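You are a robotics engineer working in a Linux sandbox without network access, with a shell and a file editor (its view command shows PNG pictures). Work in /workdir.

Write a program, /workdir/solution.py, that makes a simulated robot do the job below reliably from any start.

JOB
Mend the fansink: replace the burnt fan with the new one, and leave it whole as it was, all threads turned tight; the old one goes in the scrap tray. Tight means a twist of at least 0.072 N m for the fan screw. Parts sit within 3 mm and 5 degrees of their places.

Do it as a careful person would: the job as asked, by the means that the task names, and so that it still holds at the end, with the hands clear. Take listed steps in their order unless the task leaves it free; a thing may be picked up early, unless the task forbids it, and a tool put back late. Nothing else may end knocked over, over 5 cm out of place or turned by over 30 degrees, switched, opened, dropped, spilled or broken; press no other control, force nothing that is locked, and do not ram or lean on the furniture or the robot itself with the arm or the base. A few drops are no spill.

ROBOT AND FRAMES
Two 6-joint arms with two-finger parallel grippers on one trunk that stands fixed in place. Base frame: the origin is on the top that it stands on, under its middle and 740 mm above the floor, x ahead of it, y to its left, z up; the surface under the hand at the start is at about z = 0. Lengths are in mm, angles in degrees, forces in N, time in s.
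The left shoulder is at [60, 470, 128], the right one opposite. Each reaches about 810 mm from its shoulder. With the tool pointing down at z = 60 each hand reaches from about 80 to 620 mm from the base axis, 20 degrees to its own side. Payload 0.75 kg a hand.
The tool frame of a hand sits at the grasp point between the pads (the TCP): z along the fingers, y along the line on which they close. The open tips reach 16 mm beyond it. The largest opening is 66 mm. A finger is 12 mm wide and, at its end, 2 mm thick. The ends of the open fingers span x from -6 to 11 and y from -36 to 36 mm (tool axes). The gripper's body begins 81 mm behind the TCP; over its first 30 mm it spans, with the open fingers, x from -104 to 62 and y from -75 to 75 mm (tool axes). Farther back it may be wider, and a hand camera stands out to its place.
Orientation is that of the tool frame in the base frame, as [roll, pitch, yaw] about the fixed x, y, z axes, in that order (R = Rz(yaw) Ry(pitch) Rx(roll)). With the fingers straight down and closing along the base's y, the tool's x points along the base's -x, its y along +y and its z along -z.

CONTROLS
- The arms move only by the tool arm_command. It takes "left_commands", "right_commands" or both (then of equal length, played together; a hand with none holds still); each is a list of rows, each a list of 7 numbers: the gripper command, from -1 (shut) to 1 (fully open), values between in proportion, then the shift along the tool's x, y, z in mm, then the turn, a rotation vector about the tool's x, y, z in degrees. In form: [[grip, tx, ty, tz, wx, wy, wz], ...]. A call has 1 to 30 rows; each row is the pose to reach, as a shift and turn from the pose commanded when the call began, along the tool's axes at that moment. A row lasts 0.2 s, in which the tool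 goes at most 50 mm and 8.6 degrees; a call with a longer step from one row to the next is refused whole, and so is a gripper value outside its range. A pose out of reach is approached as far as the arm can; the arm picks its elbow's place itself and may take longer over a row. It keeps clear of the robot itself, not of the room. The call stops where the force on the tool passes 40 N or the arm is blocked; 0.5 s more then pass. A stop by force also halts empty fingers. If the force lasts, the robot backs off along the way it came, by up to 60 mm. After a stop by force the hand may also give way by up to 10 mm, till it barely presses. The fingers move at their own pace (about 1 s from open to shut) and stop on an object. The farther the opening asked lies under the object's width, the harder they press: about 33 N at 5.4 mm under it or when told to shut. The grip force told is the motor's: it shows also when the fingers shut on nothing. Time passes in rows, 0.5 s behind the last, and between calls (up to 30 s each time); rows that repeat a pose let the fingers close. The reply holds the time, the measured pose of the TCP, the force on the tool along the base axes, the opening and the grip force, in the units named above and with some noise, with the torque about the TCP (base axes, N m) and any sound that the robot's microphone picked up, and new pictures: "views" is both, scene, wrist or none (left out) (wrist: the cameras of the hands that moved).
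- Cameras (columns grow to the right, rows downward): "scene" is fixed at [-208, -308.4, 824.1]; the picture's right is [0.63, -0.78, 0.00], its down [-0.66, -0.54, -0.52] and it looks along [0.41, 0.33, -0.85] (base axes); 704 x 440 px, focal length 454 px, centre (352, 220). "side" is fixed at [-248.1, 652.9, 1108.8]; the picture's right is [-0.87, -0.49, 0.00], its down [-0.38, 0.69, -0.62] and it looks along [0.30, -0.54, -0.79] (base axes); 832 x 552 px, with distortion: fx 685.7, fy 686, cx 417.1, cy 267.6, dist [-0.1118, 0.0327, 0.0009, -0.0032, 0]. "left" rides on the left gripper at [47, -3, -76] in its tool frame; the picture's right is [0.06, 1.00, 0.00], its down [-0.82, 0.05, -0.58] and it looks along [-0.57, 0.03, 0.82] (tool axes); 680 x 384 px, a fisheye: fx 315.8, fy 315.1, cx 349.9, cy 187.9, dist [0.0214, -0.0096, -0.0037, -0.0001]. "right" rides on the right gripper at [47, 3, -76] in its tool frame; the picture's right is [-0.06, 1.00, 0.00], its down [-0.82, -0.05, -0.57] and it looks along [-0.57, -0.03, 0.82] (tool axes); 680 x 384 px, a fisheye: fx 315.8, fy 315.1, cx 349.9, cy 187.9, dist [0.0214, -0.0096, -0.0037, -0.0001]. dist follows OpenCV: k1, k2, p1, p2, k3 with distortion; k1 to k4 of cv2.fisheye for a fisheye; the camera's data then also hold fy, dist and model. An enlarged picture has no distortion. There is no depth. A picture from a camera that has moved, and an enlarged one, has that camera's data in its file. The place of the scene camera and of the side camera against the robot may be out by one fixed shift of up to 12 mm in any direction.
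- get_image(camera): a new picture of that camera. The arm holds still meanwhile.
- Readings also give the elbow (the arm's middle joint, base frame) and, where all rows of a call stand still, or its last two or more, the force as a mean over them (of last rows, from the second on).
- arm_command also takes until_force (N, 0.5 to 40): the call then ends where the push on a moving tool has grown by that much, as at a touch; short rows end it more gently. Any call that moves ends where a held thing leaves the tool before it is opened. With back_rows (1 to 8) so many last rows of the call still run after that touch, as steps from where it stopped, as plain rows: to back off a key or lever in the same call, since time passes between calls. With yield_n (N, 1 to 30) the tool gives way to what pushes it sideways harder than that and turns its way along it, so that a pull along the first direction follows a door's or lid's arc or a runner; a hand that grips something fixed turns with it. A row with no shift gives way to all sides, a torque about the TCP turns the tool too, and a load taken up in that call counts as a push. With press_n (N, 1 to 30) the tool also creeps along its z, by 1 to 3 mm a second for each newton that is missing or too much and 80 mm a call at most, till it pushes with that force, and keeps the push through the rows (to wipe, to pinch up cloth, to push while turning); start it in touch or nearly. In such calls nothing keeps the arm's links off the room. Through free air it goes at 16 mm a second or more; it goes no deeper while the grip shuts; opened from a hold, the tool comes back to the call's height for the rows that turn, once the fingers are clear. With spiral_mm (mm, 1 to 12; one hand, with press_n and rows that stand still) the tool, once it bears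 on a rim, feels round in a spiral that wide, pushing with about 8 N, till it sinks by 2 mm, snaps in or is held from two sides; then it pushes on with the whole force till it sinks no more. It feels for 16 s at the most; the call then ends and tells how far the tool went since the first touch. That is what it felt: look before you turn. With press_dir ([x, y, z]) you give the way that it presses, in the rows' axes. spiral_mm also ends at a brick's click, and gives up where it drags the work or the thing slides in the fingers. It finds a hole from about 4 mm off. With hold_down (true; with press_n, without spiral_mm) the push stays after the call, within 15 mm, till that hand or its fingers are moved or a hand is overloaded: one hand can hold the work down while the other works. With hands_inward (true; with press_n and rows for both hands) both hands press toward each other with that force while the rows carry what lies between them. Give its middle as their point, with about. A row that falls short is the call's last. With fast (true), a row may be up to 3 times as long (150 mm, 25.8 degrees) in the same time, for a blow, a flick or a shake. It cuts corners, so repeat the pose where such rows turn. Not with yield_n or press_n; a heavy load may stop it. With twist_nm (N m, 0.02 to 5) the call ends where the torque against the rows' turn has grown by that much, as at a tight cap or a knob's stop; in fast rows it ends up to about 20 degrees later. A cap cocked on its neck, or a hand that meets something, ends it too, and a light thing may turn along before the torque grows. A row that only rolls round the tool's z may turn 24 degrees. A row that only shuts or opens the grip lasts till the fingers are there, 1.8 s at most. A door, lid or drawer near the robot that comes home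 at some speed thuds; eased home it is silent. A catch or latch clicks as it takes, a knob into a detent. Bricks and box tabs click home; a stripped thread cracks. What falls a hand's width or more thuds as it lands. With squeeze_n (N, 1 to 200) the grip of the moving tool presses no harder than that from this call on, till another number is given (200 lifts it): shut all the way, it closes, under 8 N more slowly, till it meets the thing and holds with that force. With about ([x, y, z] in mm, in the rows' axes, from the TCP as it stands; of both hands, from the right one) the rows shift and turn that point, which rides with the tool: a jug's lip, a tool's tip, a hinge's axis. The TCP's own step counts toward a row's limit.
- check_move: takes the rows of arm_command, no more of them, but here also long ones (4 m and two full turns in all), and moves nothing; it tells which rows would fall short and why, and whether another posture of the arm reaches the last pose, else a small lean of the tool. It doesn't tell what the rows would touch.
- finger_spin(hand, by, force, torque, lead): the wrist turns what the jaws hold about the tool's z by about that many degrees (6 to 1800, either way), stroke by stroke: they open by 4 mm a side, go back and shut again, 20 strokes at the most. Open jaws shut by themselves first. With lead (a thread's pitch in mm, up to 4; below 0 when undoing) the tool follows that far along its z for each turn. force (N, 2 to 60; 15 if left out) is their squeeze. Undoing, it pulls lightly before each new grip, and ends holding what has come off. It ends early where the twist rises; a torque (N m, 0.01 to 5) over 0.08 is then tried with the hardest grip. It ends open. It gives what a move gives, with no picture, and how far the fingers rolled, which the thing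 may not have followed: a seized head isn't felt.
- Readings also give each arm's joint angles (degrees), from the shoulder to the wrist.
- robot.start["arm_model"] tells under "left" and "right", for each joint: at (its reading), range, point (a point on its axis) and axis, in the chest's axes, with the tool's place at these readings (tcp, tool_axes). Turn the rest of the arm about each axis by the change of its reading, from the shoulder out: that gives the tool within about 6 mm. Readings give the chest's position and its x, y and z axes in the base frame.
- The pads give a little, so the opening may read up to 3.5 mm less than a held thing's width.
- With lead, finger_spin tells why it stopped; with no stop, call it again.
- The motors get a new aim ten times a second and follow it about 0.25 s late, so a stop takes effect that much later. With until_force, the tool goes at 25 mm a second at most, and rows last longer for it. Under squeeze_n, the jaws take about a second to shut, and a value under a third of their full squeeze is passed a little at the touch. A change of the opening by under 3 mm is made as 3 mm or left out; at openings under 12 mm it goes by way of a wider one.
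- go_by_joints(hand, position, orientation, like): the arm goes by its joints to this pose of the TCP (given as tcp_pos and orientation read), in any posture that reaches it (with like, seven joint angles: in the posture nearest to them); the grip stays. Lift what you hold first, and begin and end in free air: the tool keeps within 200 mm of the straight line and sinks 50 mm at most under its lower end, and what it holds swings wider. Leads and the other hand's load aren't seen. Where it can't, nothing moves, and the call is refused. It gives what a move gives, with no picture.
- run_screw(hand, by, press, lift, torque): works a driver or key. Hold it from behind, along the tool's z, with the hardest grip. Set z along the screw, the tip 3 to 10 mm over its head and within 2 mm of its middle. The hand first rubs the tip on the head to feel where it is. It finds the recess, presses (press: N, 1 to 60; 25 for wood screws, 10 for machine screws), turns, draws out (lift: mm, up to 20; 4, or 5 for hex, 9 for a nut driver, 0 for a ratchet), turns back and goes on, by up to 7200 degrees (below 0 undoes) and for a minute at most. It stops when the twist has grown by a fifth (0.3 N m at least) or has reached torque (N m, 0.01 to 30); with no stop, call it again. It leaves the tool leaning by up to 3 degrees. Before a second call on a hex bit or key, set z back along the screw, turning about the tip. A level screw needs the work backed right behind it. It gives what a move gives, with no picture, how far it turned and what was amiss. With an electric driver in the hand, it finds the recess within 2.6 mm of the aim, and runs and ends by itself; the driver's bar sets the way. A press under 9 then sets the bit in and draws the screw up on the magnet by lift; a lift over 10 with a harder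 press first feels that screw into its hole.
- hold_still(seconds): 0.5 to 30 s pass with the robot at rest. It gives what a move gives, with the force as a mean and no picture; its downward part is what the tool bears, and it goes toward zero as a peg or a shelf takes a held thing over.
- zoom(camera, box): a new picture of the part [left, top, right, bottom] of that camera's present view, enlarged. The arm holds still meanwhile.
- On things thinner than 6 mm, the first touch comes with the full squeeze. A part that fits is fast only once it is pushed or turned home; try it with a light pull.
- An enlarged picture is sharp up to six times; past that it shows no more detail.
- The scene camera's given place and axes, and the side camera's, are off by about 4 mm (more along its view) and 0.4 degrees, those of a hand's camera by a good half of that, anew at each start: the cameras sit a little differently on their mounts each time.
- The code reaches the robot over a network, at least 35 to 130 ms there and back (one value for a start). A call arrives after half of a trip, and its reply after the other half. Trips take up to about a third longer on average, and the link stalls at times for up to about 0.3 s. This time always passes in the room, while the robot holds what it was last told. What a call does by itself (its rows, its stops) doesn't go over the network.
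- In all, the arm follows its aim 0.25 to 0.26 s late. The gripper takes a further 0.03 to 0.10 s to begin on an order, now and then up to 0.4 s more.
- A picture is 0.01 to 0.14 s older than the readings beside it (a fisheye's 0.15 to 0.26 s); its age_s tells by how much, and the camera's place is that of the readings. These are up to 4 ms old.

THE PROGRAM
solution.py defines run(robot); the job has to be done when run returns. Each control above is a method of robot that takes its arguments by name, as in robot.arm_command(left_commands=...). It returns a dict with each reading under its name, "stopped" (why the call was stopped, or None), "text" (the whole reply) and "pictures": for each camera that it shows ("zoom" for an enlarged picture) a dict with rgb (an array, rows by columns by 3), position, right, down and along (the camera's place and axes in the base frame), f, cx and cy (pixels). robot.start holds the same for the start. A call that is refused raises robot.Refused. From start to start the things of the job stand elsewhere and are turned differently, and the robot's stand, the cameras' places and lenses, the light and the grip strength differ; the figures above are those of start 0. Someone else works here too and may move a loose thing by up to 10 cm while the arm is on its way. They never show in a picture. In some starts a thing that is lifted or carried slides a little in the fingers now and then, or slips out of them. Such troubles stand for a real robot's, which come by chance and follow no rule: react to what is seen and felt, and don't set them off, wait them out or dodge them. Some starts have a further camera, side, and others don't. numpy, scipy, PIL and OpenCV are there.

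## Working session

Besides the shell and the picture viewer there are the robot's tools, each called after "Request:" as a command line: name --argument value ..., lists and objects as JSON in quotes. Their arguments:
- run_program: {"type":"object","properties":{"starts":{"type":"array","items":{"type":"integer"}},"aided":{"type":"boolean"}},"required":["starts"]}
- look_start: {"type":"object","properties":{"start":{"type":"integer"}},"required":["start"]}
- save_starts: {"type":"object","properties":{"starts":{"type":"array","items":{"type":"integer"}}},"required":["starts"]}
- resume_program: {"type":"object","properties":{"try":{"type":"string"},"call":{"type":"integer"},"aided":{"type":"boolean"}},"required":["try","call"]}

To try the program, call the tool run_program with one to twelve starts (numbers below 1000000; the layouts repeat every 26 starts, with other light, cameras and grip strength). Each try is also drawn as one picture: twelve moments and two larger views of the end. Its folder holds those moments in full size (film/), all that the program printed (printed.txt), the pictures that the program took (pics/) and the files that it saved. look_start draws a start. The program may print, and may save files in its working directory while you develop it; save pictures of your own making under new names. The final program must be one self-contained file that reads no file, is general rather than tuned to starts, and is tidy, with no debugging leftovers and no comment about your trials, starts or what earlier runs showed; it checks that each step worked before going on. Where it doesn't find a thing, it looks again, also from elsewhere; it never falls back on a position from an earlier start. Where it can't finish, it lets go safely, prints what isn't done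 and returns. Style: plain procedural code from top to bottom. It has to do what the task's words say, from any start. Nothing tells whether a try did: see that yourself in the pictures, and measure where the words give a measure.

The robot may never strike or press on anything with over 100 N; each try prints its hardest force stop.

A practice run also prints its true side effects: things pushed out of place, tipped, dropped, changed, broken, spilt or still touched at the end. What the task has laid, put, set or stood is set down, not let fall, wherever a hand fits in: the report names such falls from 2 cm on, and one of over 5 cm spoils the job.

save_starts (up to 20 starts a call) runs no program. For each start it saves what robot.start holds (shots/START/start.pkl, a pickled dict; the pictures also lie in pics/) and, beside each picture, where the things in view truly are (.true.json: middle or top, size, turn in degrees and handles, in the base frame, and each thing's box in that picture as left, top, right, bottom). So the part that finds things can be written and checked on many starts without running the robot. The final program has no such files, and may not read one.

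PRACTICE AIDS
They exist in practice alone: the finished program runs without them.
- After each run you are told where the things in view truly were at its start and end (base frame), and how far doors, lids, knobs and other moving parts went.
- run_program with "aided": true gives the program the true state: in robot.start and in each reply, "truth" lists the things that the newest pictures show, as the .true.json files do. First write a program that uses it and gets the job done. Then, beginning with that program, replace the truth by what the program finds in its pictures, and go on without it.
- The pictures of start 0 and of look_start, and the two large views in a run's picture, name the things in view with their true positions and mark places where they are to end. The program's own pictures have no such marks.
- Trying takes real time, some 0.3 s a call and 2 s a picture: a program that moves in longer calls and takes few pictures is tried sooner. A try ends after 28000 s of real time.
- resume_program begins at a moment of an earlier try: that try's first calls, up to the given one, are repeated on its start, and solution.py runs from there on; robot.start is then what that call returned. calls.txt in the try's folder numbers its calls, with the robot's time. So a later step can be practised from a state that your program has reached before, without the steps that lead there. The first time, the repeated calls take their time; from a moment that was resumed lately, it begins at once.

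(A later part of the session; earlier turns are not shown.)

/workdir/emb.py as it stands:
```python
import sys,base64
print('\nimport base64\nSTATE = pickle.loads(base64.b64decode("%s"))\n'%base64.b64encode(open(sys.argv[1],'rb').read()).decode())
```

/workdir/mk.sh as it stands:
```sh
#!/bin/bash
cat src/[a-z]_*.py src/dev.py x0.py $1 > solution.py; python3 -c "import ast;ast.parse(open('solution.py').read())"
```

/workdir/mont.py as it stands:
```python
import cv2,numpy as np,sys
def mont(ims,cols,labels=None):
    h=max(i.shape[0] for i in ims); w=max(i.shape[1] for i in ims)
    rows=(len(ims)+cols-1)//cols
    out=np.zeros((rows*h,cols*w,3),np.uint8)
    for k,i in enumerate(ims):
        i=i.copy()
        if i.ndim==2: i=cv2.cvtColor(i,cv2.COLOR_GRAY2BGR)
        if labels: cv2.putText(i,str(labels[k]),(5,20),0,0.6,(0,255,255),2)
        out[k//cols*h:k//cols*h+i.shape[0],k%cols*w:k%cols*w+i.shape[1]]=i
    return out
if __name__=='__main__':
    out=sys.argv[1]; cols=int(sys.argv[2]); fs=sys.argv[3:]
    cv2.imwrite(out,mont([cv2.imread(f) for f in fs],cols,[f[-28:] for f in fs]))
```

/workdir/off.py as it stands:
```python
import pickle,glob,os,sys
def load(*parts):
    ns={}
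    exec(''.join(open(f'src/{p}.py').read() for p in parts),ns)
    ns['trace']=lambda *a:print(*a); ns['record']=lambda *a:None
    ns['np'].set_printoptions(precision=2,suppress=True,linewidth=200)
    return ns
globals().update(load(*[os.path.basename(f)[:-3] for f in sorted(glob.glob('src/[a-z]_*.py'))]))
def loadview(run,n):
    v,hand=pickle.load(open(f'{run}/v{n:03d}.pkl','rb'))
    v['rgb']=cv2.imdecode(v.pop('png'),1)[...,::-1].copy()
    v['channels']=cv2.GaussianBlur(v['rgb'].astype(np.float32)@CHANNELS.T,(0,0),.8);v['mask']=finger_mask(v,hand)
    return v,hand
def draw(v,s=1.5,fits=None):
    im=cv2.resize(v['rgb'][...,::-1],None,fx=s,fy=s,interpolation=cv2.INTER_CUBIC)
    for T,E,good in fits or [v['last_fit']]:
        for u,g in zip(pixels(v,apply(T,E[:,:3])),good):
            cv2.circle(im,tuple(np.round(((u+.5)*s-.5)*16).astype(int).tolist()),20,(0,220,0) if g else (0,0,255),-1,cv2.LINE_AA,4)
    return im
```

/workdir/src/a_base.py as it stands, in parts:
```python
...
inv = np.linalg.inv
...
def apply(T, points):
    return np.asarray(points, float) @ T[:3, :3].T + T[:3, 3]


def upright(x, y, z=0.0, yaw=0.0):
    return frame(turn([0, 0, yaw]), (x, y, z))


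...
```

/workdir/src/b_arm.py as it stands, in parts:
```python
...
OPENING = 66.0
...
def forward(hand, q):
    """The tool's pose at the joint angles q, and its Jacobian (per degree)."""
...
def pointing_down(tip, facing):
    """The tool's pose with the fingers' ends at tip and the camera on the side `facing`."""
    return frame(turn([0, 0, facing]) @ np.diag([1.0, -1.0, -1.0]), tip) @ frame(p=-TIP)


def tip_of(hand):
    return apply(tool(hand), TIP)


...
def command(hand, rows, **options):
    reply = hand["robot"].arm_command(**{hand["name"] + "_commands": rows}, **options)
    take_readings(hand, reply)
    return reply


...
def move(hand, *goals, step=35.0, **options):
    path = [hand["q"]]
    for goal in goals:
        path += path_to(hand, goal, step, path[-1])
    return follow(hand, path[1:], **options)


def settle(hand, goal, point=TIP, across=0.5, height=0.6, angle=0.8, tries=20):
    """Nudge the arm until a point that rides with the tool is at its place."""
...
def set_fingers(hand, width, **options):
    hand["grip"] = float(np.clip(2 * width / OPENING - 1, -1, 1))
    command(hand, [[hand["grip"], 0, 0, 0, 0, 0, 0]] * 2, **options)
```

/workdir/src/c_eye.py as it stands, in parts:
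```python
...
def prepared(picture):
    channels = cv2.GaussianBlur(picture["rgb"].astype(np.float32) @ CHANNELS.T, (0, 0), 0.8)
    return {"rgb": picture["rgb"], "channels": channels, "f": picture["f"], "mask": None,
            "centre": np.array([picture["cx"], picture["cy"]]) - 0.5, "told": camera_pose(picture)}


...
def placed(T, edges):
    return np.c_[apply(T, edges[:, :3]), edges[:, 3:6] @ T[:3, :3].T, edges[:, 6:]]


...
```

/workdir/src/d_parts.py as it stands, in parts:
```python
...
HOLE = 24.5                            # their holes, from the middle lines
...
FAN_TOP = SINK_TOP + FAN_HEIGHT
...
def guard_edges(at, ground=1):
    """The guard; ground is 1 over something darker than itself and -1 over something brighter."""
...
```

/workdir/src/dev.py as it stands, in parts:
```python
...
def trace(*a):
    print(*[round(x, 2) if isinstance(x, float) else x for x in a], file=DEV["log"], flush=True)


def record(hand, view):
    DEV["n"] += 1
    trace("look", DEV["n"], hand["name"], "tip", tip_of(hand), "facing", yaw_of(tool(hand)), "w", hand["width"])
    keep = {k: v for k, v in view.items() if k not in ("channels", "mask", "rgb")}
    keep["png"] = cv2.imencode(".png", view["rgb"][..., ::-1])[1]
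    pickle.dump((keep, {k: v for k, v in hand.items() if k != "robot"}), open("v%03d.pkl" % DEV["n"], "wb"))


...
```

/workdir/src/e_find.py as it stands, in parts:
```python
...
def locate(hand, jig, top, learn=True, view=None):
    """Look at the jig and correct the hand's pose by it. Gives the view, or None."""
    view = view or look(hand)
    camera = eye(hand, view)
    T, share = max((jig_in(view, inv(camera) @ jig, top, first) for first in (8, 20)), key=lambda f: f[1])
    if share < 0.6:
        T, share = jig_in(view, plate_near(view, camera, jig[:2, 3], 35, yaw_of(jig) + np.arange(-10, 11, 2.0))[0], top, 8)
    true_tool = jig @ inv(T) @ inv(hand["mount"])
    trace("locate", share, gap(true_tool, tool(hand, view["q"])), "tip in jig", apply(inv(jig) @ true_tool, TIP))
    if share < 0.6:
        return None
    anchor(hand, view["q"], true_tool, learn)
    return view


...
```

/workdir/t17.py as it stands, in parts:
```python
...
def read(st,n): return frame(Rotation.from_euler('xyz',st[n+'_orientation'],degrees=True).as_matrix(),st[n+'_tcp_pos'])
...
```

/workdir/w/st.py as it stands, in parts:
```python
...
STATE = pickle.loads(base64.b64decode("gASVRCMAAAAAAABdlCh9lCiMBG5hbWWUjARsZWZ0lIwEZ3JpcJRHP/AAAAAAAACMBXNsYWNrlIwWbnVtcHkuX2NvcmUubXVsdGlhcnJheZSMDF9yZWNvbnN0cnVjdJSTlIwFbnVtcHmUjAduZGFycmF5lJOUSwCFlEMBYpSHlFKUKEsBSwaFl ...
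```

View /workdir/w/a.png

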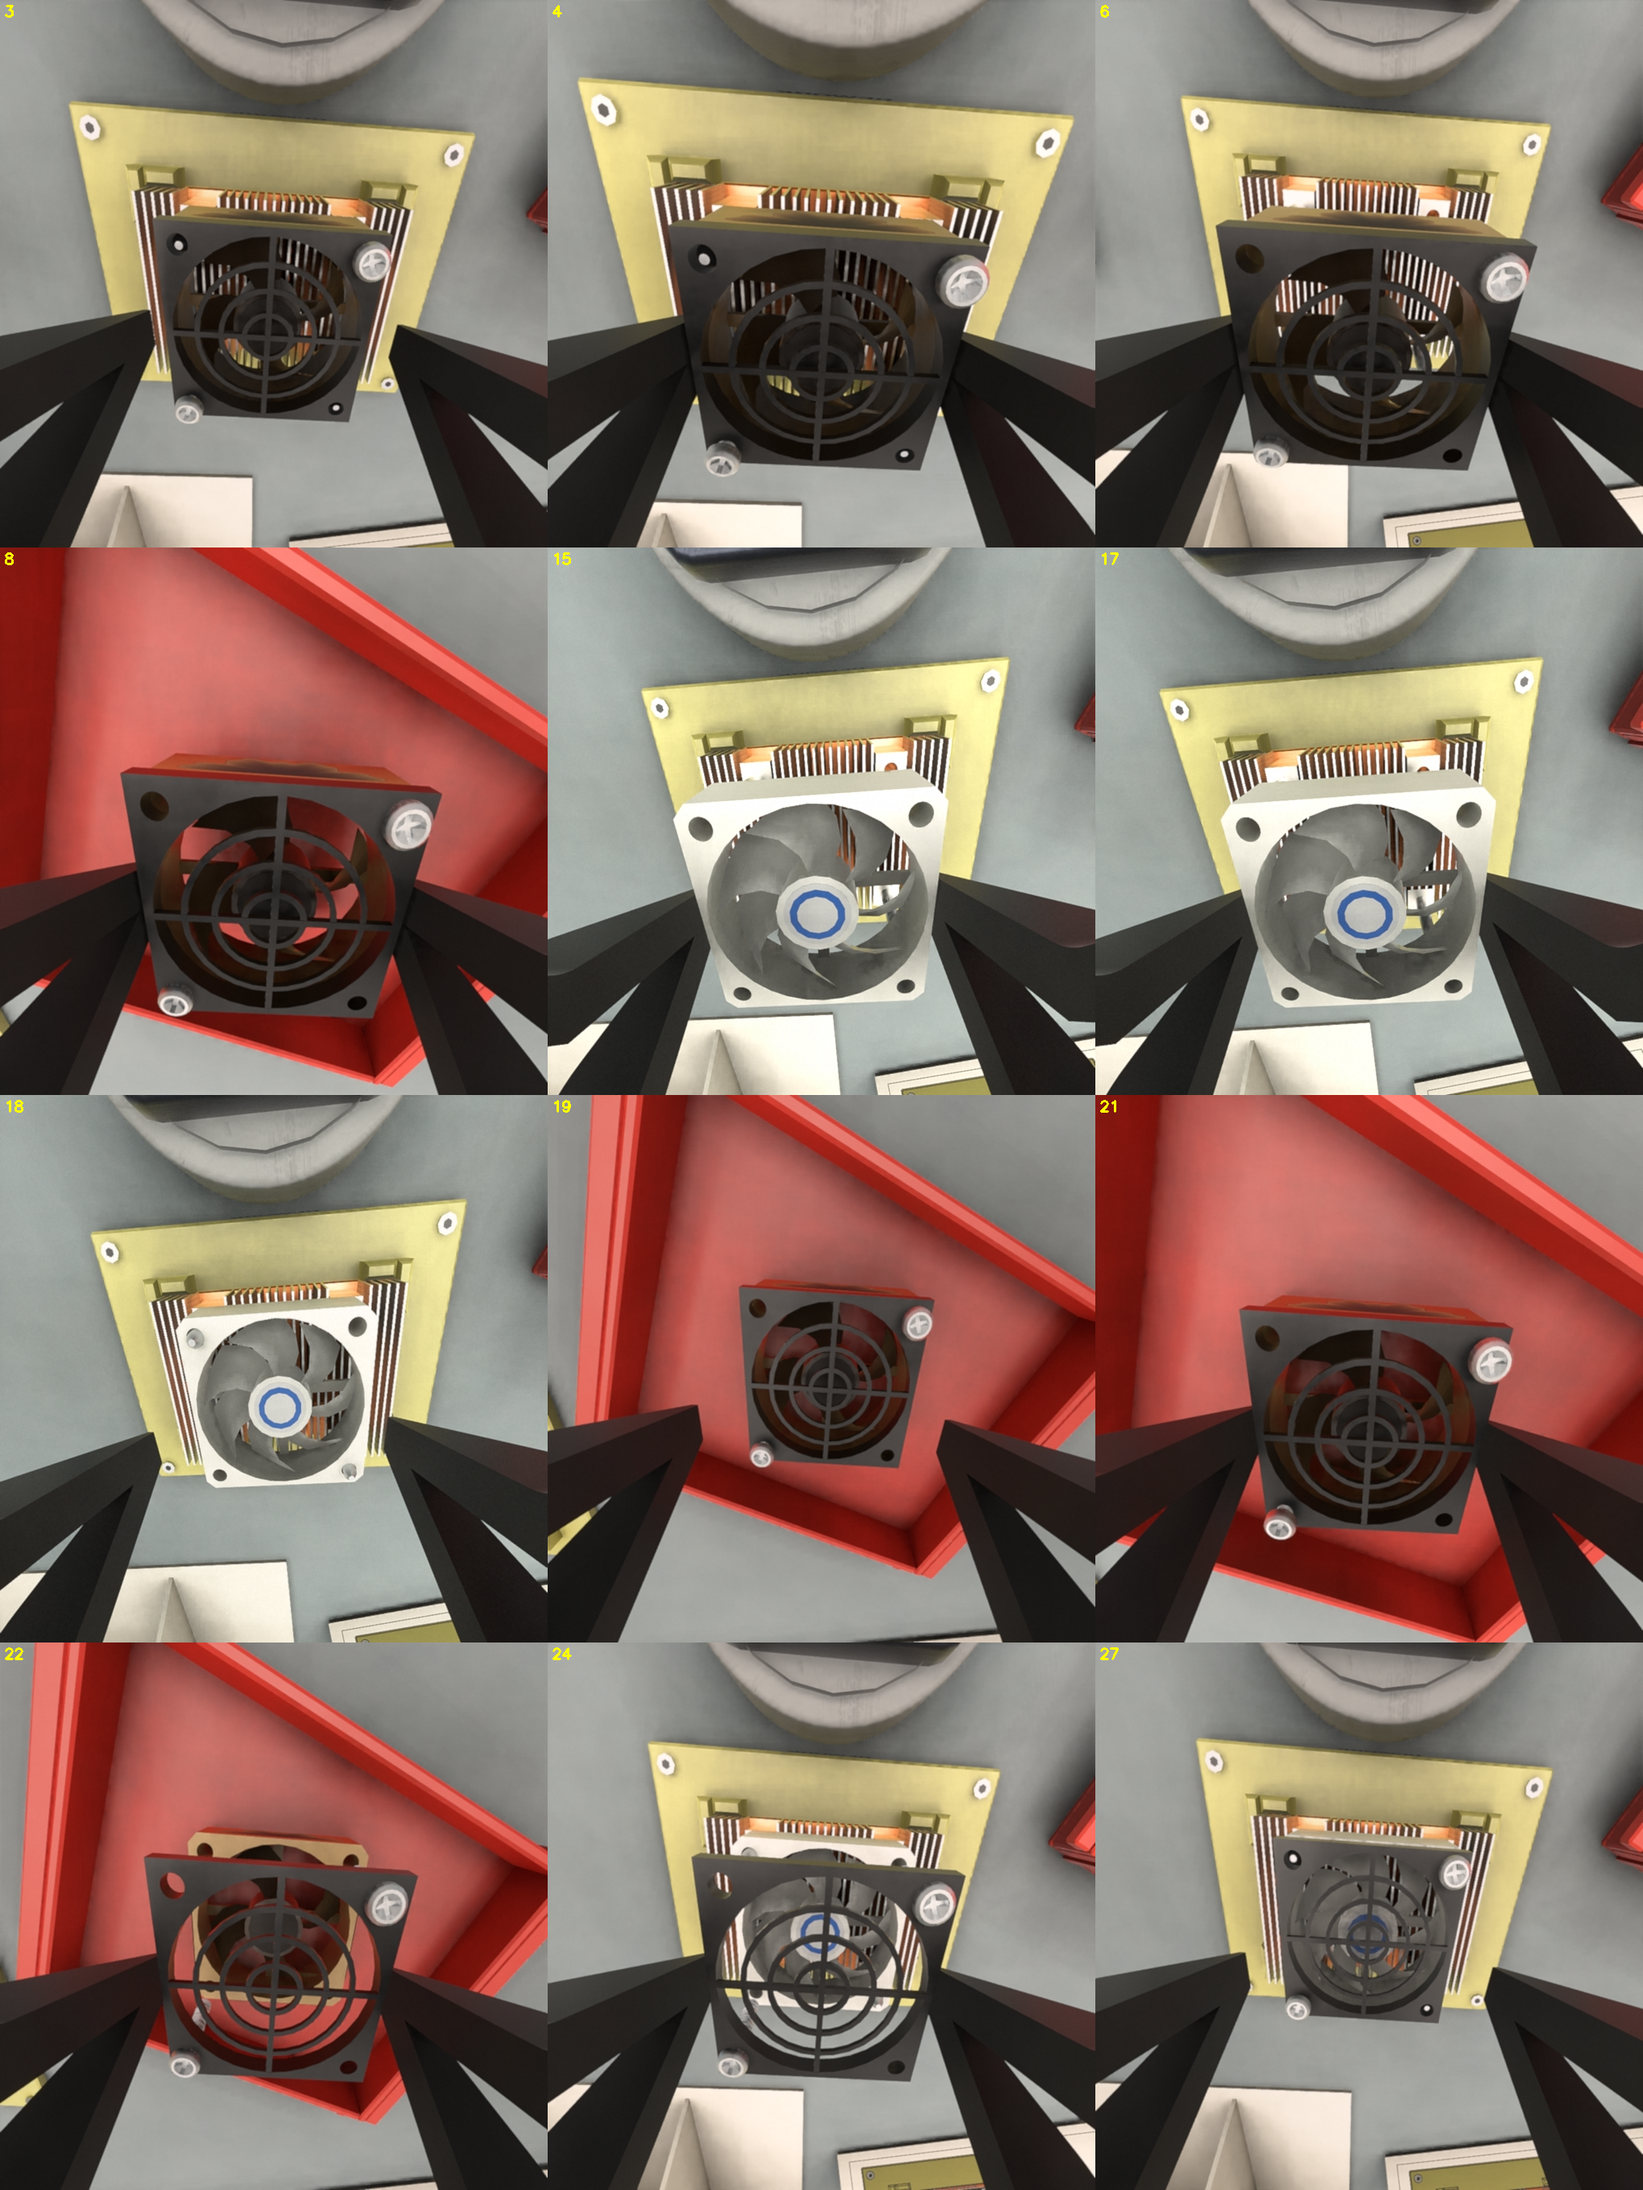

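```bash
cd /workdir && tail -3 runs/017_start8/calls.txt | cut -c1-200; python3 emb.py runs/017_start8/state3.pkl > w/st.py; cat > x5.py <<'EOF'

def roll(hand, by, width):
    hand["grip"] = 2 * width / OPENING - 1
    count = int(np.ceil(abs(by) / 23.9))
    return command(hand, [[hand["grip"], 0, 0, 0, 0, 0, by * k / count] for k in range(count + 1)])

def screws(r):
    return [(t["centre"], t["yaw"], t["tilt"]) for t in r.get("truth", []) if t["name"] == "fan screw"]

def run(robot):
    L, R, jig, stack = STATE
    L["robot"] = R["robot"] = robot
    white = lambda at: placed(upright(0, 0, FAN_TOP), guard_edges(at - [0, 0, FAN_TOP], -1))
    set_fingers(R, 17)
    move(R, pointing_down(apply(jig, (0, 0, 160)), 180), pointing_down(apply(jig, (0, 0, 110)), 180)); locate(R, jig, white)
    for sx, sy in ((1, -1), (-1, 1)):
        s = apply(jig, (sx * HOLE, sy * HOLE, 0))
        move(R, pointing_down(s + [0, 0, 90], 180)); locate(R, jig, white)
        goal = pointing_down(s + [0, 0, 81], 100)
        move(R, goal, step=8); settle(R, goal, across=0.8, height=1.2); locate(R, jig, white)
        for k in range(15):
            if k % 2 == 0:
                settle(R, pointing_down(s + [0, 0, 71.0 + max(0, 2.0 - 0.25 * k)], 100), across=0.6, height=0.6); locate(R, jig, white)
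            record(R, prepared(robot.zoom(camera="right", box=[310, 125, 390, 205])["pictures"]["zoom"]))
            r = roll(R, -167, 16)
            r = roll(R, 167, 0)
            trace("stroke", k, "tip", apply(inv(jig), tip_of(R)), "w", R["width"], r["right_gripper_force"], "F", R["force"], "Tz", R["torque"] @ forward(R, R["q"])[0][:3, 2], screws(r), r["stopped"])
            set_fingers(R, 16)
        locate(R, jig, white)
        move(R, pointing_down(s + [0, 0, 92], 100), step=8)
    move(R, pointing_down(apply(jig, (0, 0, 110)), 180)); locate(R, jig, white)
    move(R, pointing_down((120, -260, 260), 180))
EOF
./mk.sh "w/st.py w/cams.py x5.py"
```

```text
370 416.2 s zoom
371 417.4 s hold_still
372 419.5 s arm_command
```

Request:
resume_program --try "017_start8" --call 372 --aided true

```text
start 8: the program ran to its end; ended at 763 s after 310 calls; force stops 0; side effects: none; picture: runs/018_start8/film.png
truly, at the start (base frame, mm): server heat sink middle [110.0, 0.0, 39.0], turned -90.0 degrees; new fan middle [91.0, -159.0, 13.0], turned -95.0 degrees; finger guard middle [110.0, 0.0, 66.0], turned -90.0 degrees; fan screw middle [134.0, -25.0, 54.0], turned -90.0 degrees; burnt fan middle [110.0, 0.0, 51.0], turned -90.0 degrees; scrap tray top [48.0, 204.0, 4.0], turned -112.0 degrees; cold plate leaflet middle [342.0, -212.0, 133.0], turned 91.0 degrees; fansink leaflet middle [347.0, 253.0, 133.0], turned -75.0 degrees; copper base plate middle [580.0, -160.0, 9.0], turned 90.0 degrees; manifold block middle [580.0, -305.0, 8.0], turned 90.0 degrees; scrap tray middle [48.0, 204.0, 18.0], turned -112.0 degrees; short cross screwdriver middle [-10.0, -233.0, 69.0], turned -90.0 degrees; hex driver middle [602.0, 340.0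, 69.0], turned 90.0 degrees; fibre gasket middle [685.0, -160.0, 18.0], turned 90.0 degrees; hose fitting middle [615.0, 176.0, 23.0], turned 90.0 degrees; hose fitting middle [615.0, 224.0, 23.0], turned 90.0 degrees
truly, at the end (base frame, mm): server heat sink middle [114.0, 3.0, 49.0], turned -89.0 degrees; new fan middle [115.0, 5.0, 60.0], turned -89.0 degrees; finger guard middle [118.0, 8.0, 76.0], turned -89.0 degrees; fan screw middle [91.0, 30.0, 63.0], turned -50.0 degrees; fan screw middle [140.0, -19.0, 64.0], turned 59.0 degrees; burnt fan middle [44.0, 202.0, 17.0], turned -90.0 degrees; scrap tray top [48.0, 204.0, 4.0], turned -112.0 degrees; scrap tray middle [48.0, 204.0, 18.0], turned -112.0 degrees; short cross screwdriver middle [-10.0, -233.0, 69.0], turned -90.0 degrees; fansink leaflet middle [347.0, 253.0, 133.0], turned -75.0 degrees; cold plate leaflet middle [341.0, -212.0, 133.0], turned 91.0 degrees
```

```bash
cd /workdir && grep -v "^  settle" runs/018_start8/log.txt | grep -v "^look" | cut -c1-260 | sed 's/tip in jig/tij/' | head -80
```

```text
locate 0.82 [-0.06  0.23  0.27 -0.24 -0.08 -0.08] tij [  0.06   4.88 108.81]
locate 0.8 [ 0.1   0.25 -0.04 -0.05 -0.06  0.03] tij [ 25.44 -24.94  87.08]
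locate 0.68 [ 0.06 -0.14 -0.09  0.01  0.16  0.09] tij [ 23.65 -24.47  81.53]
locate 0.72 [ 0.19  0.14 -0.3   0.    0.03 -0.09] tij [ 23.92 -24.43  72.47]
stroke 0 tip [ 24.07 -24.87  71.61] w 8.1 22.1 F [1.1 1.7 0.1] Tz 0.04 [([85.0, 24.0, 57.0], 14.0, 0), ([134.0, -25.0, 57.0], -93.0, 0)] None
stroke 1 tip [ 23.97 -25.08  71.31] w 8.1 22.3 F [-0.2  1.4 -0.4] Tz 0.04 [([85.0, 24.0, 58.0], 14.0, 1), ([134.0, -25.0, 57.0], 101.0, 1)] None
locate 0.68 [ 0.1   1.02  0.17 -0.53 -0.02  0.12] tij [ 23.79 -23.78  73.15]
stroke 2 tip [ 24.3  -24.41  72.86] w 7.6 22.0 F [0.7 3.3 0.2] Tz 0.06 [([85.0, 24.0, 58.0], 14.0, 0), ([134.0, -25.0, 56.0], -65.0, 0)] None
stroke 3 tip [ 23.76 -24.31  72.93] w 7.6 22.3 F [ 0.6  6.5 -0.3] Tz 0.05 [([85.0, 24.0, 58.0], 14.0, 1), ([134.0, -25.0, 56.0], 130.0, 1)] None
locate 0.67 [ 0.26 -0.14  0.17  0.09  0.27 -0.08] tij [ 24.38 -23.94  72.43]
stroke 4 tip [ 24.14 -24.66  71.81] w 7.8 22.5 F [-0.9  1.3  0. ] Tz -0.07 [([85.0, 24.0, 57.0], 14.0, 0), ([134.0, -25.0, 56.0], -36.0, 0)] None
stroke 5 tip [ 24.34 -24.65  72.21] w 7.6 22.1 F [ 0.4  3.9 -0.4] Tz -0.05 [([85.0, 24.0, 58.0], 14.0, 1), ([134.0, -25.0, 55.0], 165.0, 1)] None
locate 0.68 [ 0.12  0.08 -0.24 -0.03  0.04 -0.02] tij [ 24.53 -23.49  71.87]
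stroke 6 tip [ 24.54 -24.5   71.14] w 7.6 21.8 F [0.5 6.4 1.1] Tz -0.01 [([85.0, 24.0, 57.0], 14.0, 0), ([134.0, -25.0, 55.0], -2.0, 0)] None
stroke 7 tip [ 24.65 -24.3   71.64] w 8.1 22.3 F [-0.1  3.3 -0.2] Tz -0.03 [([86.0, 23.0, 59.0], 14.0, 1), ([135.0, -26.0, 55.0], -167.0, 1)] None
locate 0.67 [-0.24 -0.69 -0.03  0.84 -0.22  0.12] tij [ 23.65 -25.31  70.88]
stroke 8 tip [ 24.4  -25.37  71.01] w 7.6 21.9 F [2.3 8.3 0.7] Tz -0.05 [([85.0, 24.0, 57.0], 14.0, 0), ([134.0, -25.0, 54.0], 61.0, 0)] None
stroke 9 tip [ 18.   -24.92  70.93] w 0.0 17.1 F [-1.4  2.2  0.3] Tz 0.06 [([86.0, 24.0, 57.0], 14.0, 0), ([135.0, -25.0, 54.0], 62.0, 0)] stopped in row 7 (right hand): the held thing left the tool; the commanded pose is now the measured one
locate 0.63 [-0.92 -0.44  0.21 -0.04 -0.27 -0.05] tij [ 22.79 -24.95  71.56]
stroke 10 tip [ 23.84 -25.06  71.44] w 7.6 21.6 F [0.5 3.7 3.1] Tz -0.02 [([86.0, 25.0, 57.0], 14.0, 0), ([134.0, -25.0, 54.0], 61.0, 0)] None
stroke 11 tip [ 23.4  -24.92  71.57] w 7.6 22.1 F [-0.3 -0.7  0.6] Tz -0.05 [([86.0, 25.0, 57.0], 14.0, 0), ([134.0, -25.0, 54.0], 60.0, 0)] None
locate 0.56 [ 0.66  0.25  0.35 -0.22  0.27  0.05] tij [ 25.21 -24.21  71.54]
stroke 12 tip [ 24.46 -25.12  71.59] w 7.6 22.0 F [0.8 0.7 4.2] Tz 0.01 [([86.0, 25.0, 57.0], 14.0, 1), ([135.0, -24.0, 55.0], 60.0, 1)] None
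stroke 13 tip [ 24.37 -25.65  71.1 ] w 7.6 22.4 F [ 0.2 -2.5  3.8] Tz 0.02 [([86.0, 25.0, 57.0], 14.0, 0), ([135.0, -24.0, 54.0], 59.0, 0)] None
locate 0.68 [ 0.11 -0.5   0.14  0.11 -0.03  0.04] tij [ 24.82 -25.15  71.35]
stroke 14 tip [ 24.72 -26.31  71.34] w 7.6 22.6 F [-0.4 -3.2  1.5] Tz 0.01 [([86.0, 25.0, 57.0], 14.0, 0), ([135.0, -24.0, 54.0], 59.0, 0)] None
locate 0.68 [ 0.09  0.01 -0.03 -0.08 -0.02 -0.06] tij [ 25.38 -23.8   71.12]
locate 0.82 [-0.33 -0.33  0.03 -0.07  0.39  0.02] tij [-26.48  23.71  89.5 ]
locate 0.78 [-0.05  0.05 -0.97  0.33 -0.38 -0.03] tij [-24.25  24.4   79.75]
locate 0.78 [ 0.24  0.49  0.12  0.03  0.01 -0.03] tij [-25.06  24.65  73.65]
stroke 0 tip [-25.09  23.64  72.65] w 8.1 21.8 F [0.4 4.1 0.4] Tz 0.01 [([85.0, 24.0, 57.0], -151.0, 0), ([135.0, -25.0, 54.0], 59.0, 0)] None
stroke 1 tip [-24.79  23.64  72.75] w 7.6 21.6 F [ 0.1 10.3  4. ] Tz 0.0 [([86.0, 24.0, 56.0], 43.0, 0), ([135.0, -25.0, 54.0], 59.0, 0)] None
locate 0.84 [ 0.13  1.21  0.52 -0.99  0.23 -0.08] tij [-24.6   24.97  72.94]
stroke 2 tip [-24.86  24.83  74.25] w 7.6 22.0 F [ 0.5 -5.4  0.3] Tz -0.01 [([85.0, 25.0, 56.0], -125.0, 0), ([134.0, -24.0, 54.0], 59.0, 0)] None
stroke 3 tip [-24.21  26.48  76.34] w 0.0 15.3 F [-0.1 -2.6  0. ] Tz 0.0 [([85.0, 25.0, 56.0], -122.0, 0), ([134.0, -24.0, 54.0], 59.0, 0)] stopped in row 3 (right hand): the held thing left the tool; the commanded pose is now the measured one
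locate 0.81 [ 0.68 -1.1   0.44  0.53  0.35  0.05] tij [-23.57  24.01  72.02]
stroke 4 tip [-24.18  24.37  72.13] w 8.1 22.3 F [0.1 5.9 0.3] Tz -0.01 [([86.0, 24.0, 56.0], 71.0, 0), ([135.0, -25.0, 54.0], 59.0, 0)] None
stroke 5 tip [-23.86  24.25  72.33] w 8.1 21.9 F [-0.2  0.6  0. ] Tz -0.04 [([86.0, 24.0, 56.0], -95.0, 0), ([135.0, -25.0, 54.0], 59.0, 0)] None
locate 0.85 [-1.1   1.33 -0.41 -0.94 -0.54  0.05] tij [-25.21  25.7   71.82]
stroke 6 tip [-25.32  24.88  72.16] w 7.6 22.3 F [-0.3  1.7 -0.7] Tz 0.01 [([86.0, 24.0, 55.0], 99.0, 0), ([135.0, -25.0, 54.0], 59.0, 0)] None
stroke 7 tip [-25.43  25.21  72.26] w 7.6 22.2 F [ 0.8  8.1 -0.1] Tz 0.01 [([85.0, 24.0, 55.0], -67.0, 0), ([135.0, -25.0, 54.0], 59.0, 0)] None
locate 0.82 [ 0.39 -0.16  0.12  0.17  0.12 -0.15] tij [-23.4   24.4   71.62]
stroke 8 tip [-24.34  24.94  71.51] w 7.6 21.4 F [ 1.3 12.8  2.3] Tz 0.02 [([86.0, 24.0, 54.0], 128.0, 0), ([135.0, -25.0, 54.0], 59.0, 0)] None
stroke 9 tip [-24.51  24.51  72.12] w 7.6 21.9 F [-1.1  8.2  0.3] Tz -0.01 [([86.0, 25.0, 54.0], 7.0, 0), ([134.0, -25.0, 54.0], 58.0, 0)] None
locate 0.81 [ 0.12 -0.22  0.15  0.15  0.06  0.24] tij [-23.71  24.51  71.48]
stroke 10 tip [-31.95  23.03  71.99] w 0.0 17.3 F [ -1.2 -11.4  -3. ] Tz -0.02 [([86.0, 24.0, 54.0], 4.0, 0), ([135.0, -25.0, 54.0], 59.0, 0)] stopped in row 7 (right hand): the held thing left the tool; the commanded pose is now the measured one
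stroke 11 tip [-32.81  23.66  74.32] w 0.0 16.8 F [-0.3  0.3  2.1] Tz -0.02 [([86.0, 25.0, 54.0], 4.0, 0), ([135.0, -25.0, 54.0], 58.0, 0)] None
locate 0.77 [-0.11 -0.69 -0.53  0.43 -0.1   0.07] tij [-24.19  23.82  70.18]
stroke 12 tip [-31.65  22.08  69.76] w 0.0 17.4 F [0.3 5.1 1.5] Tz -0.02 [([86.0, 25.0, 54.0], -24.0, 0), ([135.0, -24.0, 54.0], 59.0, 0)] stopped in row 6 (right hand): the held thing left the tool; the commanded pose is now the measured one
stroke 13 tip [-30.84  23.38  73.47] w 0.0 16.8 F [-0.6 -5.   0. ] Tz -0.0 [([85.0, 27.0, 57.0], -53.0, 9), ([136.0, -20.0, 66.0], 61.0, 9)] None
locate 0.83 [-1.37  0.96 -0.93 -0.64 -0.56 -0.14] tij [-36.62  26.58  72.27]
stroke 14 tip [-27.11  27.01  73.44] w 0.0 18.0 F [-13.8   1.6   8.2] Tz -0.02 [([90.0, 30.0, 62.0], -50.0, 11), ([140.0, -19.0, 65.0], 59.0, 11)] None
locate 0.59 [-0.17  0.91  0.46 -0.47 -0.16  0.03] tij [-33.8   25.96  74.24]
locate 0.51 [ 1.01  0.24  1.04  0.18  0.57 -0.01] tij [  1.46   0.8  109.27]
```

```bash
cd /workdir && cat > t21.py <<'EOF'
from off import *
import re
L=open('runs/018_start8/log.txt').read().split('\n')
last=None;n=0
for l in L:
    if l.startswith('  settle'): last=l;n+=1
    elif l.startswith('stroke'):
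        if last: print(n,last); last=None;n=0
        print('     ',l[:50])
EOF
python3 t21.py | head -48; grep -n "jitter\|def " t1[0-9].py | head -30; ls runs
```

```text
16   settle right 7 [ 0.74 -0.06  0.03] [-0.14 -0.05 -0.1 ] [-0.13  0.25  0.16 -0.15 -0.1   0.1 ]
      stroke 0 tip [ 24.07 -24.87  71.61] w 8.1 22.1 F [
      stroke 1 tip [ 23.97 -25.08  71.31] w 8.1 22.3 F [
8   settle right 7 [ 0.76  0.   -0.48] [-0.04 -0.07 -0.1 ] [-0.14  0.03  0.27 -0.13  0.11  0.09]
      stroke 2 tip [ 24.3  -24.41  72.86] w 7.6 22.0 F [
      stroke 3 tip [ 23.76 -24.31  72.93] w 7.6 22.3 F [
7   settle right 6 [ 0.08 -0.69 -0.55] [ 0.27  0.01 -0.14] [-0.11 -0.11  0.32  0.08 -0.04  0.12]
      stroke 4 tip [ 24.14 -24.66  71.81] w 7.8 22.5 F [
      stroke 5 tip [ 24.34 -24.65  72.21] w 7.6 22.1 F [
19   settle right 18 [-0.01 -1.07 -0.62] [-0.13 -0.2  -0.08] [ 0.05 -0.    0.32 -0.22  0.25  0.19]
      stroke 6 tip [ 24.54 -24.5   71.14] w 7.6 21.8 F [
      stroke 7 tip [ 24.65 -24.3   71.64] w 8.1 22.3 F [
4   settle right 3 [ 0.59 -0.15  0.18] [ 0.09 -0.11 -0.16] [-0.1  -0.15  0.27 -0.12  0.19  0.17]
      stroke 8 tip [ 24.4  -25.37  71.01] w 7.6 21.9 F [
      stroke 9 tip [ 18.   -24.92  70.93] w 0.0 17.1 F [
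15   settle right 14 [ 1.   -0.03 -0.16] [ 0.13  0.24 -0.32] [-0.3   0.05  0.04  0.2  -0.17  0.16]
      stroke 10 tip [ 23.84 -25.06  71.44] w 7.6 21.6 F 
      stroke 11 tip [ 23.4  -24.92  71.57] w 7.6 22.1 F 
8   settle right 7 [-0.13  0.16 -0.09] [-0.07  0.17  0.02] [-0.03  0.18 -0.03  0.19 -0.25 -0.01]
      stroke 12 tip [ 24.46 -25.12  71.59] w 7.6 22.0 F 
      stroke 13 tip [ 24.37 -25.65  71.1 ] w 7.6 22.4 F 
2   settle right 1 [-0.14  0.4  -0.1 ] [ 0.13  0.19 -0.07] [-0.07  0.11  0.03  0.22 -0.33 -0.02]
      stroke 14 tip [ 24.72 -26.31  71.34] w 7.6 22.6 F 
7   settle right 3 [ 0.57 -0.1  -0.52] [-0.09  0.35 -0.09] [-0.26  0.16  0.22  0.28 -0.09 -0.12]
      stroke 0 tip [-25.09  23.64  72.65] w 8.1 21.8 F [
      stroke 1 tip [-24.79  23.64  72.75] w 7.6 21.6 F [
3   settle right 2 [0.14 0.56 0.18] [-0.1   0.23  0.03] [ 0.01  0.11 -0.26  0.24 -0.08 -0.08]
      stroke 2 tip [-24.86  24.83  74.25] w 7.6 22.0 F [
      stroke 3 tip [-24.21  26.48  76.34] w 0.0 15.3 F [
4   settle right 3 [-0.31 -0.5   0.33] [-0.07  0.27  0.11] [-0.04  0.13  0.05  0.25 -0.03 -0.22]
      stroke 4 tip [-24.18  24.37  72.13] w 8.1 22.3 F [
      stroke 5 tip [-23.86  24.25  72.33] w 8.1 21.9 F [
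9   settle right 8 [-0.33 -0.29 -0.62] [-0.93 -0.02  0.23] [ 0.17  0.39  0.09  0.    0.24 -0.16]
      stroke 6 tip [-25.32  24.88  72.16] w 7.6 22.3 F [
      stroke 7 tip [-25.43  25.21  72.26] w 7.6 22.2 F [
5   settle right 4 [-0.63  0.07 -0.3 ] [ 0.12 -0.08  0.17] [-0.02  0.04  0.14 -0.15 -0.02 -0.11]
      stroke 8 tip [-24.34  24.94  71.51] w 7.6 21.4 F [
      stroke 9 tip [-24.51  24.51  72.12] w 7.6 21.9 F [
10   settle right 9 [-0.69 -0.23 -0.33] [-0.36 -0.15  0.3 ] [ 0.24  0.18  0.08 -0.16  0.2  -0.22]
      stroke 10 tip [-31.95  23.03  71.99] w 0.0 17.3 F 
      stroke 11 tip [-32.81  23.66  74.32] w 0.0 16.8 F 
12   settle right 11 [-0.46 -0.17  0.19] [-0.02 -0.14  0.1 ] [ 0.21 -0.31  0.15 -0.05  0.16 -0.02]
      stroke 12 tip [-31.65  22.08  69.76] w 0.0 17.4 F 
      stroke 13 tip [-30.84  23.38  73.47] w 0.0 16.8 F 
20   settle right 19 [11.63 -2.2  -1.8 ] [-0.37 -0.42 -1.33] [-0.3   0.84  0.37 -0.28 -0.19  0.24]
      stroke 14 tip [-27.11  27.01  73.44] w 0.0 18.0 F 
t10.py:8:def fk(h,q):
t10.py:19:def res(x):
t15.py:5:def seq(h,views):
t17.py:5:def read(st,n): return frame(Rotation.from_euler('xyz',st[n+'_orientation'],degrees=True).as_matrix(),st[n+'_tcp_pos'])
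t18.py:5:def old(k,h):
t18.py:7:def m0(at):
t19.py:5:def old(k,h):
003_start8
004_start8
005_start8
006_start8
007_start8
008_start1
008_start2
008_start8
009_start4
010_start8
011_start8
012_start8
013_start8
014_start8
015_start8
016_start8
017_start8
018_start8
```

```bash
cd /workdir && grep "^look" runs/018_start8/log.txt | cut -c1-70 | sed -n '1,60p' | awk '{printf "%s:%s ", $2, $NF}'; python3 - <<'EOF'
from off import *
import mont
run='runs/018_start8'
ims=[];ns=[]
for n in range(1,60):
    try: v,h=loadview(run,n)
    except Exception as e:
        try:
            v,h=pickle.load(open(f'{run}/v{n:03d}.pkl','rb')); v['rgb']=cv2.imdecode(v['png'],1)[...,::-1]
        except: continue
    if v['f']>1000: ims.append(cv2.resize(v['rgb'][...,::-1],(260,260),interpolation=cv2.INTER_AREA)); ns.append(n)
print(ns, v['rgb'].shape)
ims=ims[:24]
cv2.imwrite('w/a.png',np.vstack([np.hstack(ims[i:i+6]) for i in range(0,24,6)]))
EOF
```

```text
1:17.0 2:17.0 3:17.0 4:17.0 5:17.0 6:16.1 7:16.1 8:16.1 9:15.6 10:15.4 11:15.4 12:15.9 13:15.6 14:15.6 15:15.6 16:15.9 17:15.9 18:15.4 19:16.1 20:16.1 21:15.4 22:15.4 23:15.4 24:15.4 25:15.4 26:15.4 27:15.6 28:15.6 29:15.6 30:15.6 31:15.6 32:16.1 33:15.4 34:15.4 35:15.4 36:16.1 37:16.1 38:16.1 39:16.1 40:16.1 41:15.6 42:15.6 43:15.6 44:15.4 45:15.6 46:15.6 47:16.1 48:16.1 49:16.1 50:16.1 51:12.4 52:12.4 53:12.2 54:16.1 [5, 6, 8, 9, 11, 12, 14, 15, 17, 18, 20, 21, 23, 24, 26, 31, 32, 34, 35, 37, 38, 40, 41, 43, 44, 46, 47, 49, 50, 52] (680, 680, 3)
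```

View /workdir/w/a.png

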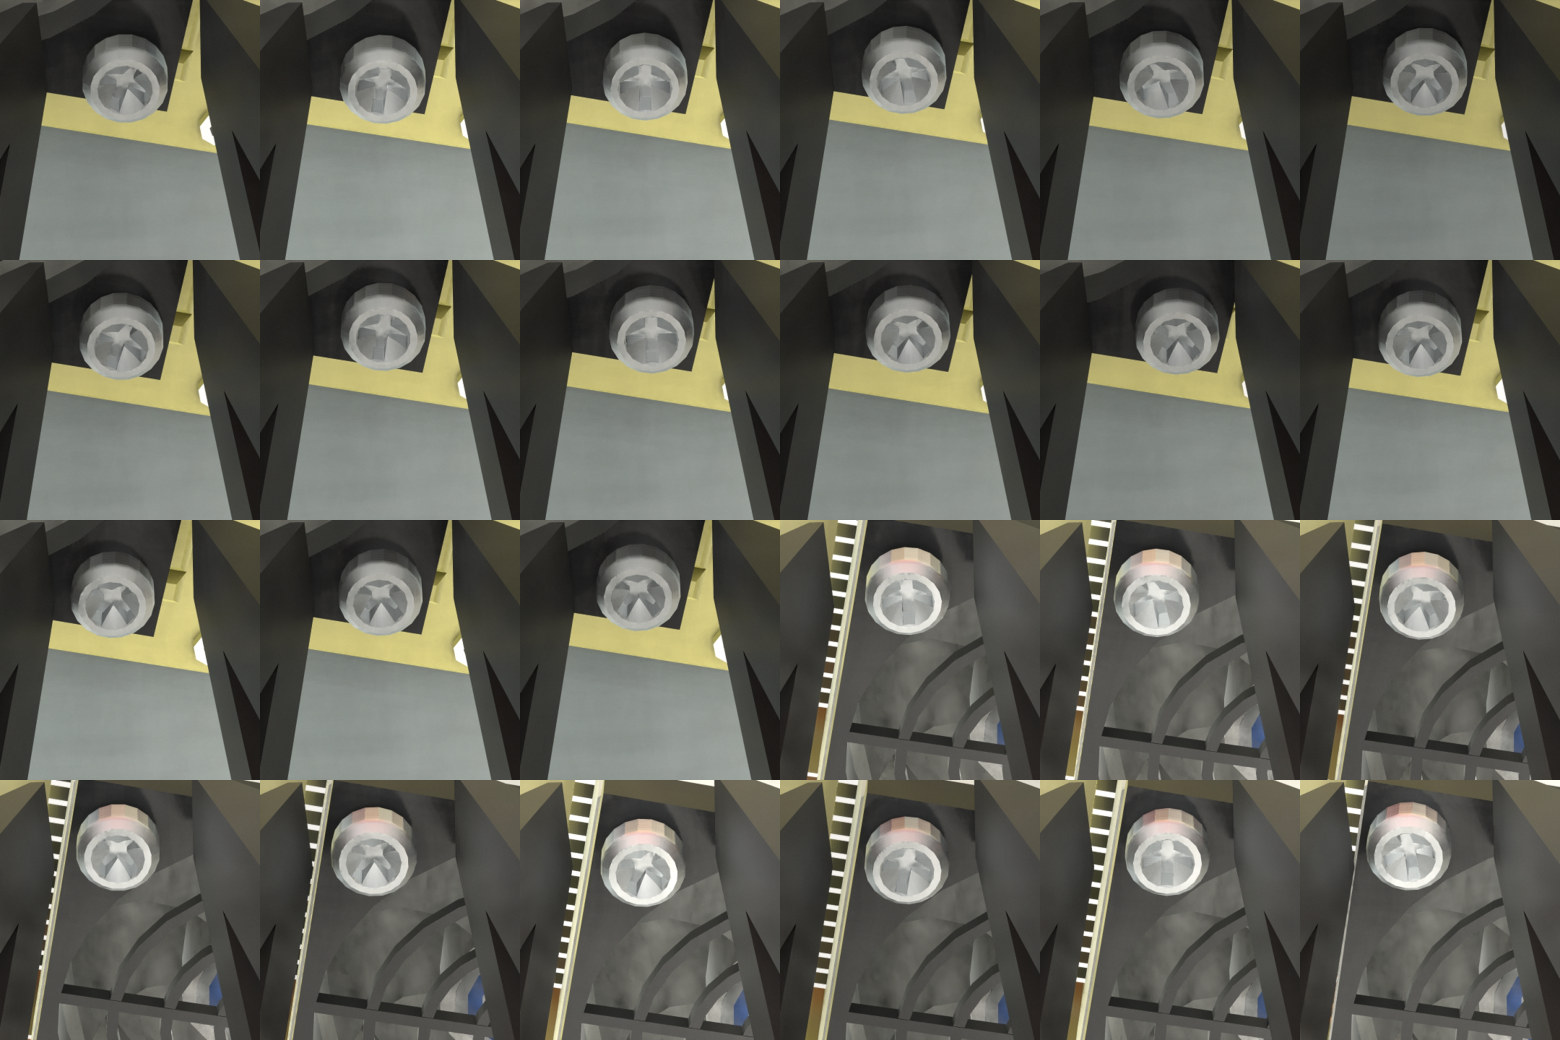

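```bash
cd /workdir && awk '/stroke 5 /{c++} c==1' runs/018_start8/log.txt | sed -n '2,20p'; awk '/stroke 9 /{c++} c==1' runs/018_start8/log.txt | sed -n '2,16p'; sed -n '1,25p' x3.py; sed -n 1,30p t17.py
```

```text
  settle right 0 [ 0.08  0.24 -0.71] [ 0.19 -0.35  0.04] [-0.11 -0.11  0.32  0.08 -0.04  0.12]
  settle right 1 [-0.03  0.15 -0.71] [ 0.2  -0.36 -0.06] [ 0.16  0.11  0.33 -0.27 -0.38  0.19]
  settle right 2 [-0.03  0.15 -0.71] [ 0.2  -0.36 -0.06] [ 0.16  0.11  0.3  -0.25 -0.38  0.23]
  settle right 3 [-0.04  0.05 -0.81] [ 0.2  -0.36 -0.06] [ 0.16  0.1   0.34 -0.25 -0.38  0.23]
  settle right 4 [-0.03 -0.07 -0.8 ] [ 0.1  -0.37 -0.07] [ 0.17  0.16  0.27 -0.28 -0.3   0.24]
  settle right 5 [ 0.16 -0.19 -0.9 ] [ 0.1  -0.37 -0.07] [ 0.14  0.12  0.36 -0.28 -0.38  0.21]
  settle right 6 [ 0.16 -0.29 -0.9 ] [ 0.1  -0.37 -0.07] [ 0.12  0.13  0.38 -0.28 -0.38  0.22]
  settle right 7 [ 0.12 -0.41 -1.02] [ 0.08 -0.27 -0.07] [ 0.07  0.13  0.37 -0.19 -0.34  0.15]
  settle right 8 [ 0.12 -0.41 -1.02] [ 0.08 -0.27 -0.07] [ 0.07  0.15  0.39 -0.23 -0.35  0.19]
  settle right 9 [ 0.11 -0.51 -1.02] [ 0.08 -0.27 -0.07] [ 0.07  0.13  0.4  -0.23 -0.36  0.18]
  settle right 10 [ 0.11 -0.51 -1.02] [ 0.08 -0.27 -0.07] [ 0.07  0.12  0.4  -0.24 -0.33  0.18]
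  settle right 11 [ 0.11 -0.51 -1.11] [ 0.08 -0.27 -0.07] [ 0.07  0.13  0.4  -0.24 -0.34  0.18]
  settle right 12 [ 0.11 -0.61 -1.12] [ 0.08 -0.27 -0.06] [ 0.06  0.13  0.4  -0.24 -0.36  0.18]
  settle right 13 [ 0.11 -0.73 -1.11] [-0.02 -0.28 -0.07] [ 0.08  0.17  0.35 -0.28 -0.22  0.21]
  settle right 14 [-0.11 -1.12 -1.11] [-0.01 -0.28 -0.07] [ 0.09  0.06  0.39 -0.26 -0.3   0.21]
  settle right 15 [-0.13 -1.36 -1.12] [-0.13 -0.2  -0.08] [ 0.07  0.09  0.37 -0.19 -0.01  0.16]
  settle right 16 [-0.12 -1.26 -0.82] [-0.13 -0.2  -0.08] [ 0.07  0.05  0.38 -0.22  0.19  0.2 ]
  settle right 17 [-0.02 -1.17 -0.72] [-0.13 -0.2  -0.08] [ 0.06  0.    0.34 -0.22  0.26  0.19]
  settle right 18 [-0.01 -1.07 -0.62] [-0.13 -0.2  -0.08] [ 0.05 -0.    0.32 -0.22  0.25  0.19]
  settle right 0 [ 8.69 -0.19 -0.03] [ -0.75  -0.02 -36.29] [-0.1  -0.15  0.27 -0.12  0.19  0.17]
  settle right 1 [ 8.23 -5.15  1.38] [-0.55 -0.37 -1.56] [-0.3   0.51 -0.11 -0.28  0.37  0.24]
  settle right 2 [ 7.93 -5.03  1.27] [-0.51 -0.35 -0.66] [-0.3  -0.84  0.4  -0.28  0.38  0.06]
  settle right 3 [ 7.49 -3.34  0.26] [-0.3  -0.32 -0.74] [-0.3  -0.81  0.4  -0.28  0.37 -0.07]
  settle right 4 [-10.73   4.73  -0.7 ] [0.52 0.37 1.1 ] [ 0.3  -0.61  0.25  0.15 -0.04  0.01]
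  settle right 5 [-10.3    4.37  -0.47] [0.33 0.25 1.29] [ 0.3   0.84 -0.06  0.28 -0.38 -0.12]
  settle right 6 [-8.41  3.   -0.09] [0.32 0.35 0.89] [ 0.3   0.73 -0.28  0.28 -0.38 -0.21]
  settle right 7 [ 1.62  0.07 -0.25] [ 0.24  0.15 -0.21] [ 0.    0.04  0.05  0.28 -0.38 -0.24]
  settle right 8 [ 1.26 -0.98 -0.05] [ 0.02  0.23 -0.12] [-0.3   0.02  0.14  0.11 -0.18 -0.11]
  settle right 9 [ 1.16 -0.98 -0.05] [0.01 0.23 0.18] [-0.3  -0.11  0.12  0.11  0.31 -0.21]
  settle right 10 [ 1.17 -0.87  0.05] [0.01 0.23 0.17] [-0.3  -0.11  0.09  0.07  0.33 -0.24]
  settle right 11 [ 1.18 -0.77  0.05] [0.01 0.23 0.17] [-0.3  -0.11  0.04  0.08  0.32 -0.24]
  settle right 12 [ 1.08 -0.67  0.05] [0.01 0.23 0.17] [-0.3  -0.09  0.03  0.08  0.28 -0.24]
  settle right 13 [ 1.   -0.13 -0.16] [ 0.13  0.24 -0.32] [-0.3  -0.06  0.04  0.13  0.14  0.02]
  settle right 14 [ 1.   -0.03 -0.16] [ 0.13  0.24 -0.32] [-0.3   0.05  0.04  0.2  -0.17  0.16]

def screw(r, at):
    s = [t for t in r.get("truth", []) if t["name"] == "fan screw" and norm(np.array(t["centre"][:2]) - at) < 15]
    d = [t for t in r.get("truth", []) if t["name"].startswith("short")]
    return (s[0]["centre"][2], s[0]["yaw"]) if s else None, (d[0]["centre"], d[0]["yaw"], d[0]["tilt"]) if d else None

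def run(robot):
    L, R, jig, tip = STATE
    L["robot"] = R["robot"] = robot
    tip = np.array([-2.3, 1.5, 116.5]); at = np.array([134.5, -24.5])
    s = apply(jig, (HOLE, -HOLE, 0))
    locate(R, jig, guard_on_top)
    g = pointing_down([0, 0, 0], 180); g = shifted(g, s + [0, 0, 76] - apply(g, tip))
    settle(R, g, tip); locate(R, jig, guard_on_top); spy(robot, s + [0, 0, 75], 15, cam="scene")
    r = command(R, [[-1, 0, 0, 0, 0, 0, 0]] * 8, press_n=10); brief(r, R); spy(robot, s + [0, 0, 75], 15, cam="scene")
    def step(by, n):
        for k in range(n):
            q0 = R["q"][5]
            r = command(R, [[-1, 0, 0, 0, 0, 0, by * j / 2] for j in (1, 2)], press_n=12, hold_down=True, about=list(map(float, tip)))
            tz = [R["torque"] @ forward(R, R["q"])[0][:3, 2]]
            for j in range(3):
                take_readings(R, robot.hold_still(seconds=0.5)); tz.append(R["torque"] @ forward(R, R["q"])[0][:3, 2])
            trace(by, "dq %.2f" % (R["q"][5] - q0), "q %.1f" % R["q"][5], "z %.1f" % apply(tool(R), tip)[2], "Fz %.1f" % R["force"][2], "Tz %.3f" % np.mean(tz), np.array(tz), screw(r, at), r["stopped"], [l for l in r["text"].split("\n") if not l.startswith(("left", "right", "chest", "time"))])
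    step(-8, 7); step(4, 16); spy(robot, s + [0, 0, 75], 15, cam="scene"); step(7, 12); spy(robot, s + [0, 0, 75], 15, cam="scene")
from off import *
L=pickle.load(open('runs/007_start8/e2.pkl','rb'))
class R: start=pickle.load(open('shots/8/start.pkl','rb'))
H={h:new_hand(R,h) for h in('left','right')}
def read(st,n): return frame(Rotation.from_euler('xyz',st[n+'_orientation'],degrees=True).as_matrix(),st[n+'_tcp_pos'])
for n in H:
    print(n,H[n]['told_mount'][:3,3],gap(H[n]['home'],read(R.start,n)),R.start['arm_model'][n]['tcp'],R.start[n+'_tcp_pos'],R.start['chest position'])
for k in (0,1,2,3,4,5,6,7,8,9,13,14,15,16,35,36,37):
    n=L[k]['cam'];M=inv(read(L[k]['state'],n))@camera_pose(L[k]['pic']);print(k,n,gap(M,H[n]['told_mount']))
print(L[2]['pic']['position'],L[2]['pic']['right'])
```

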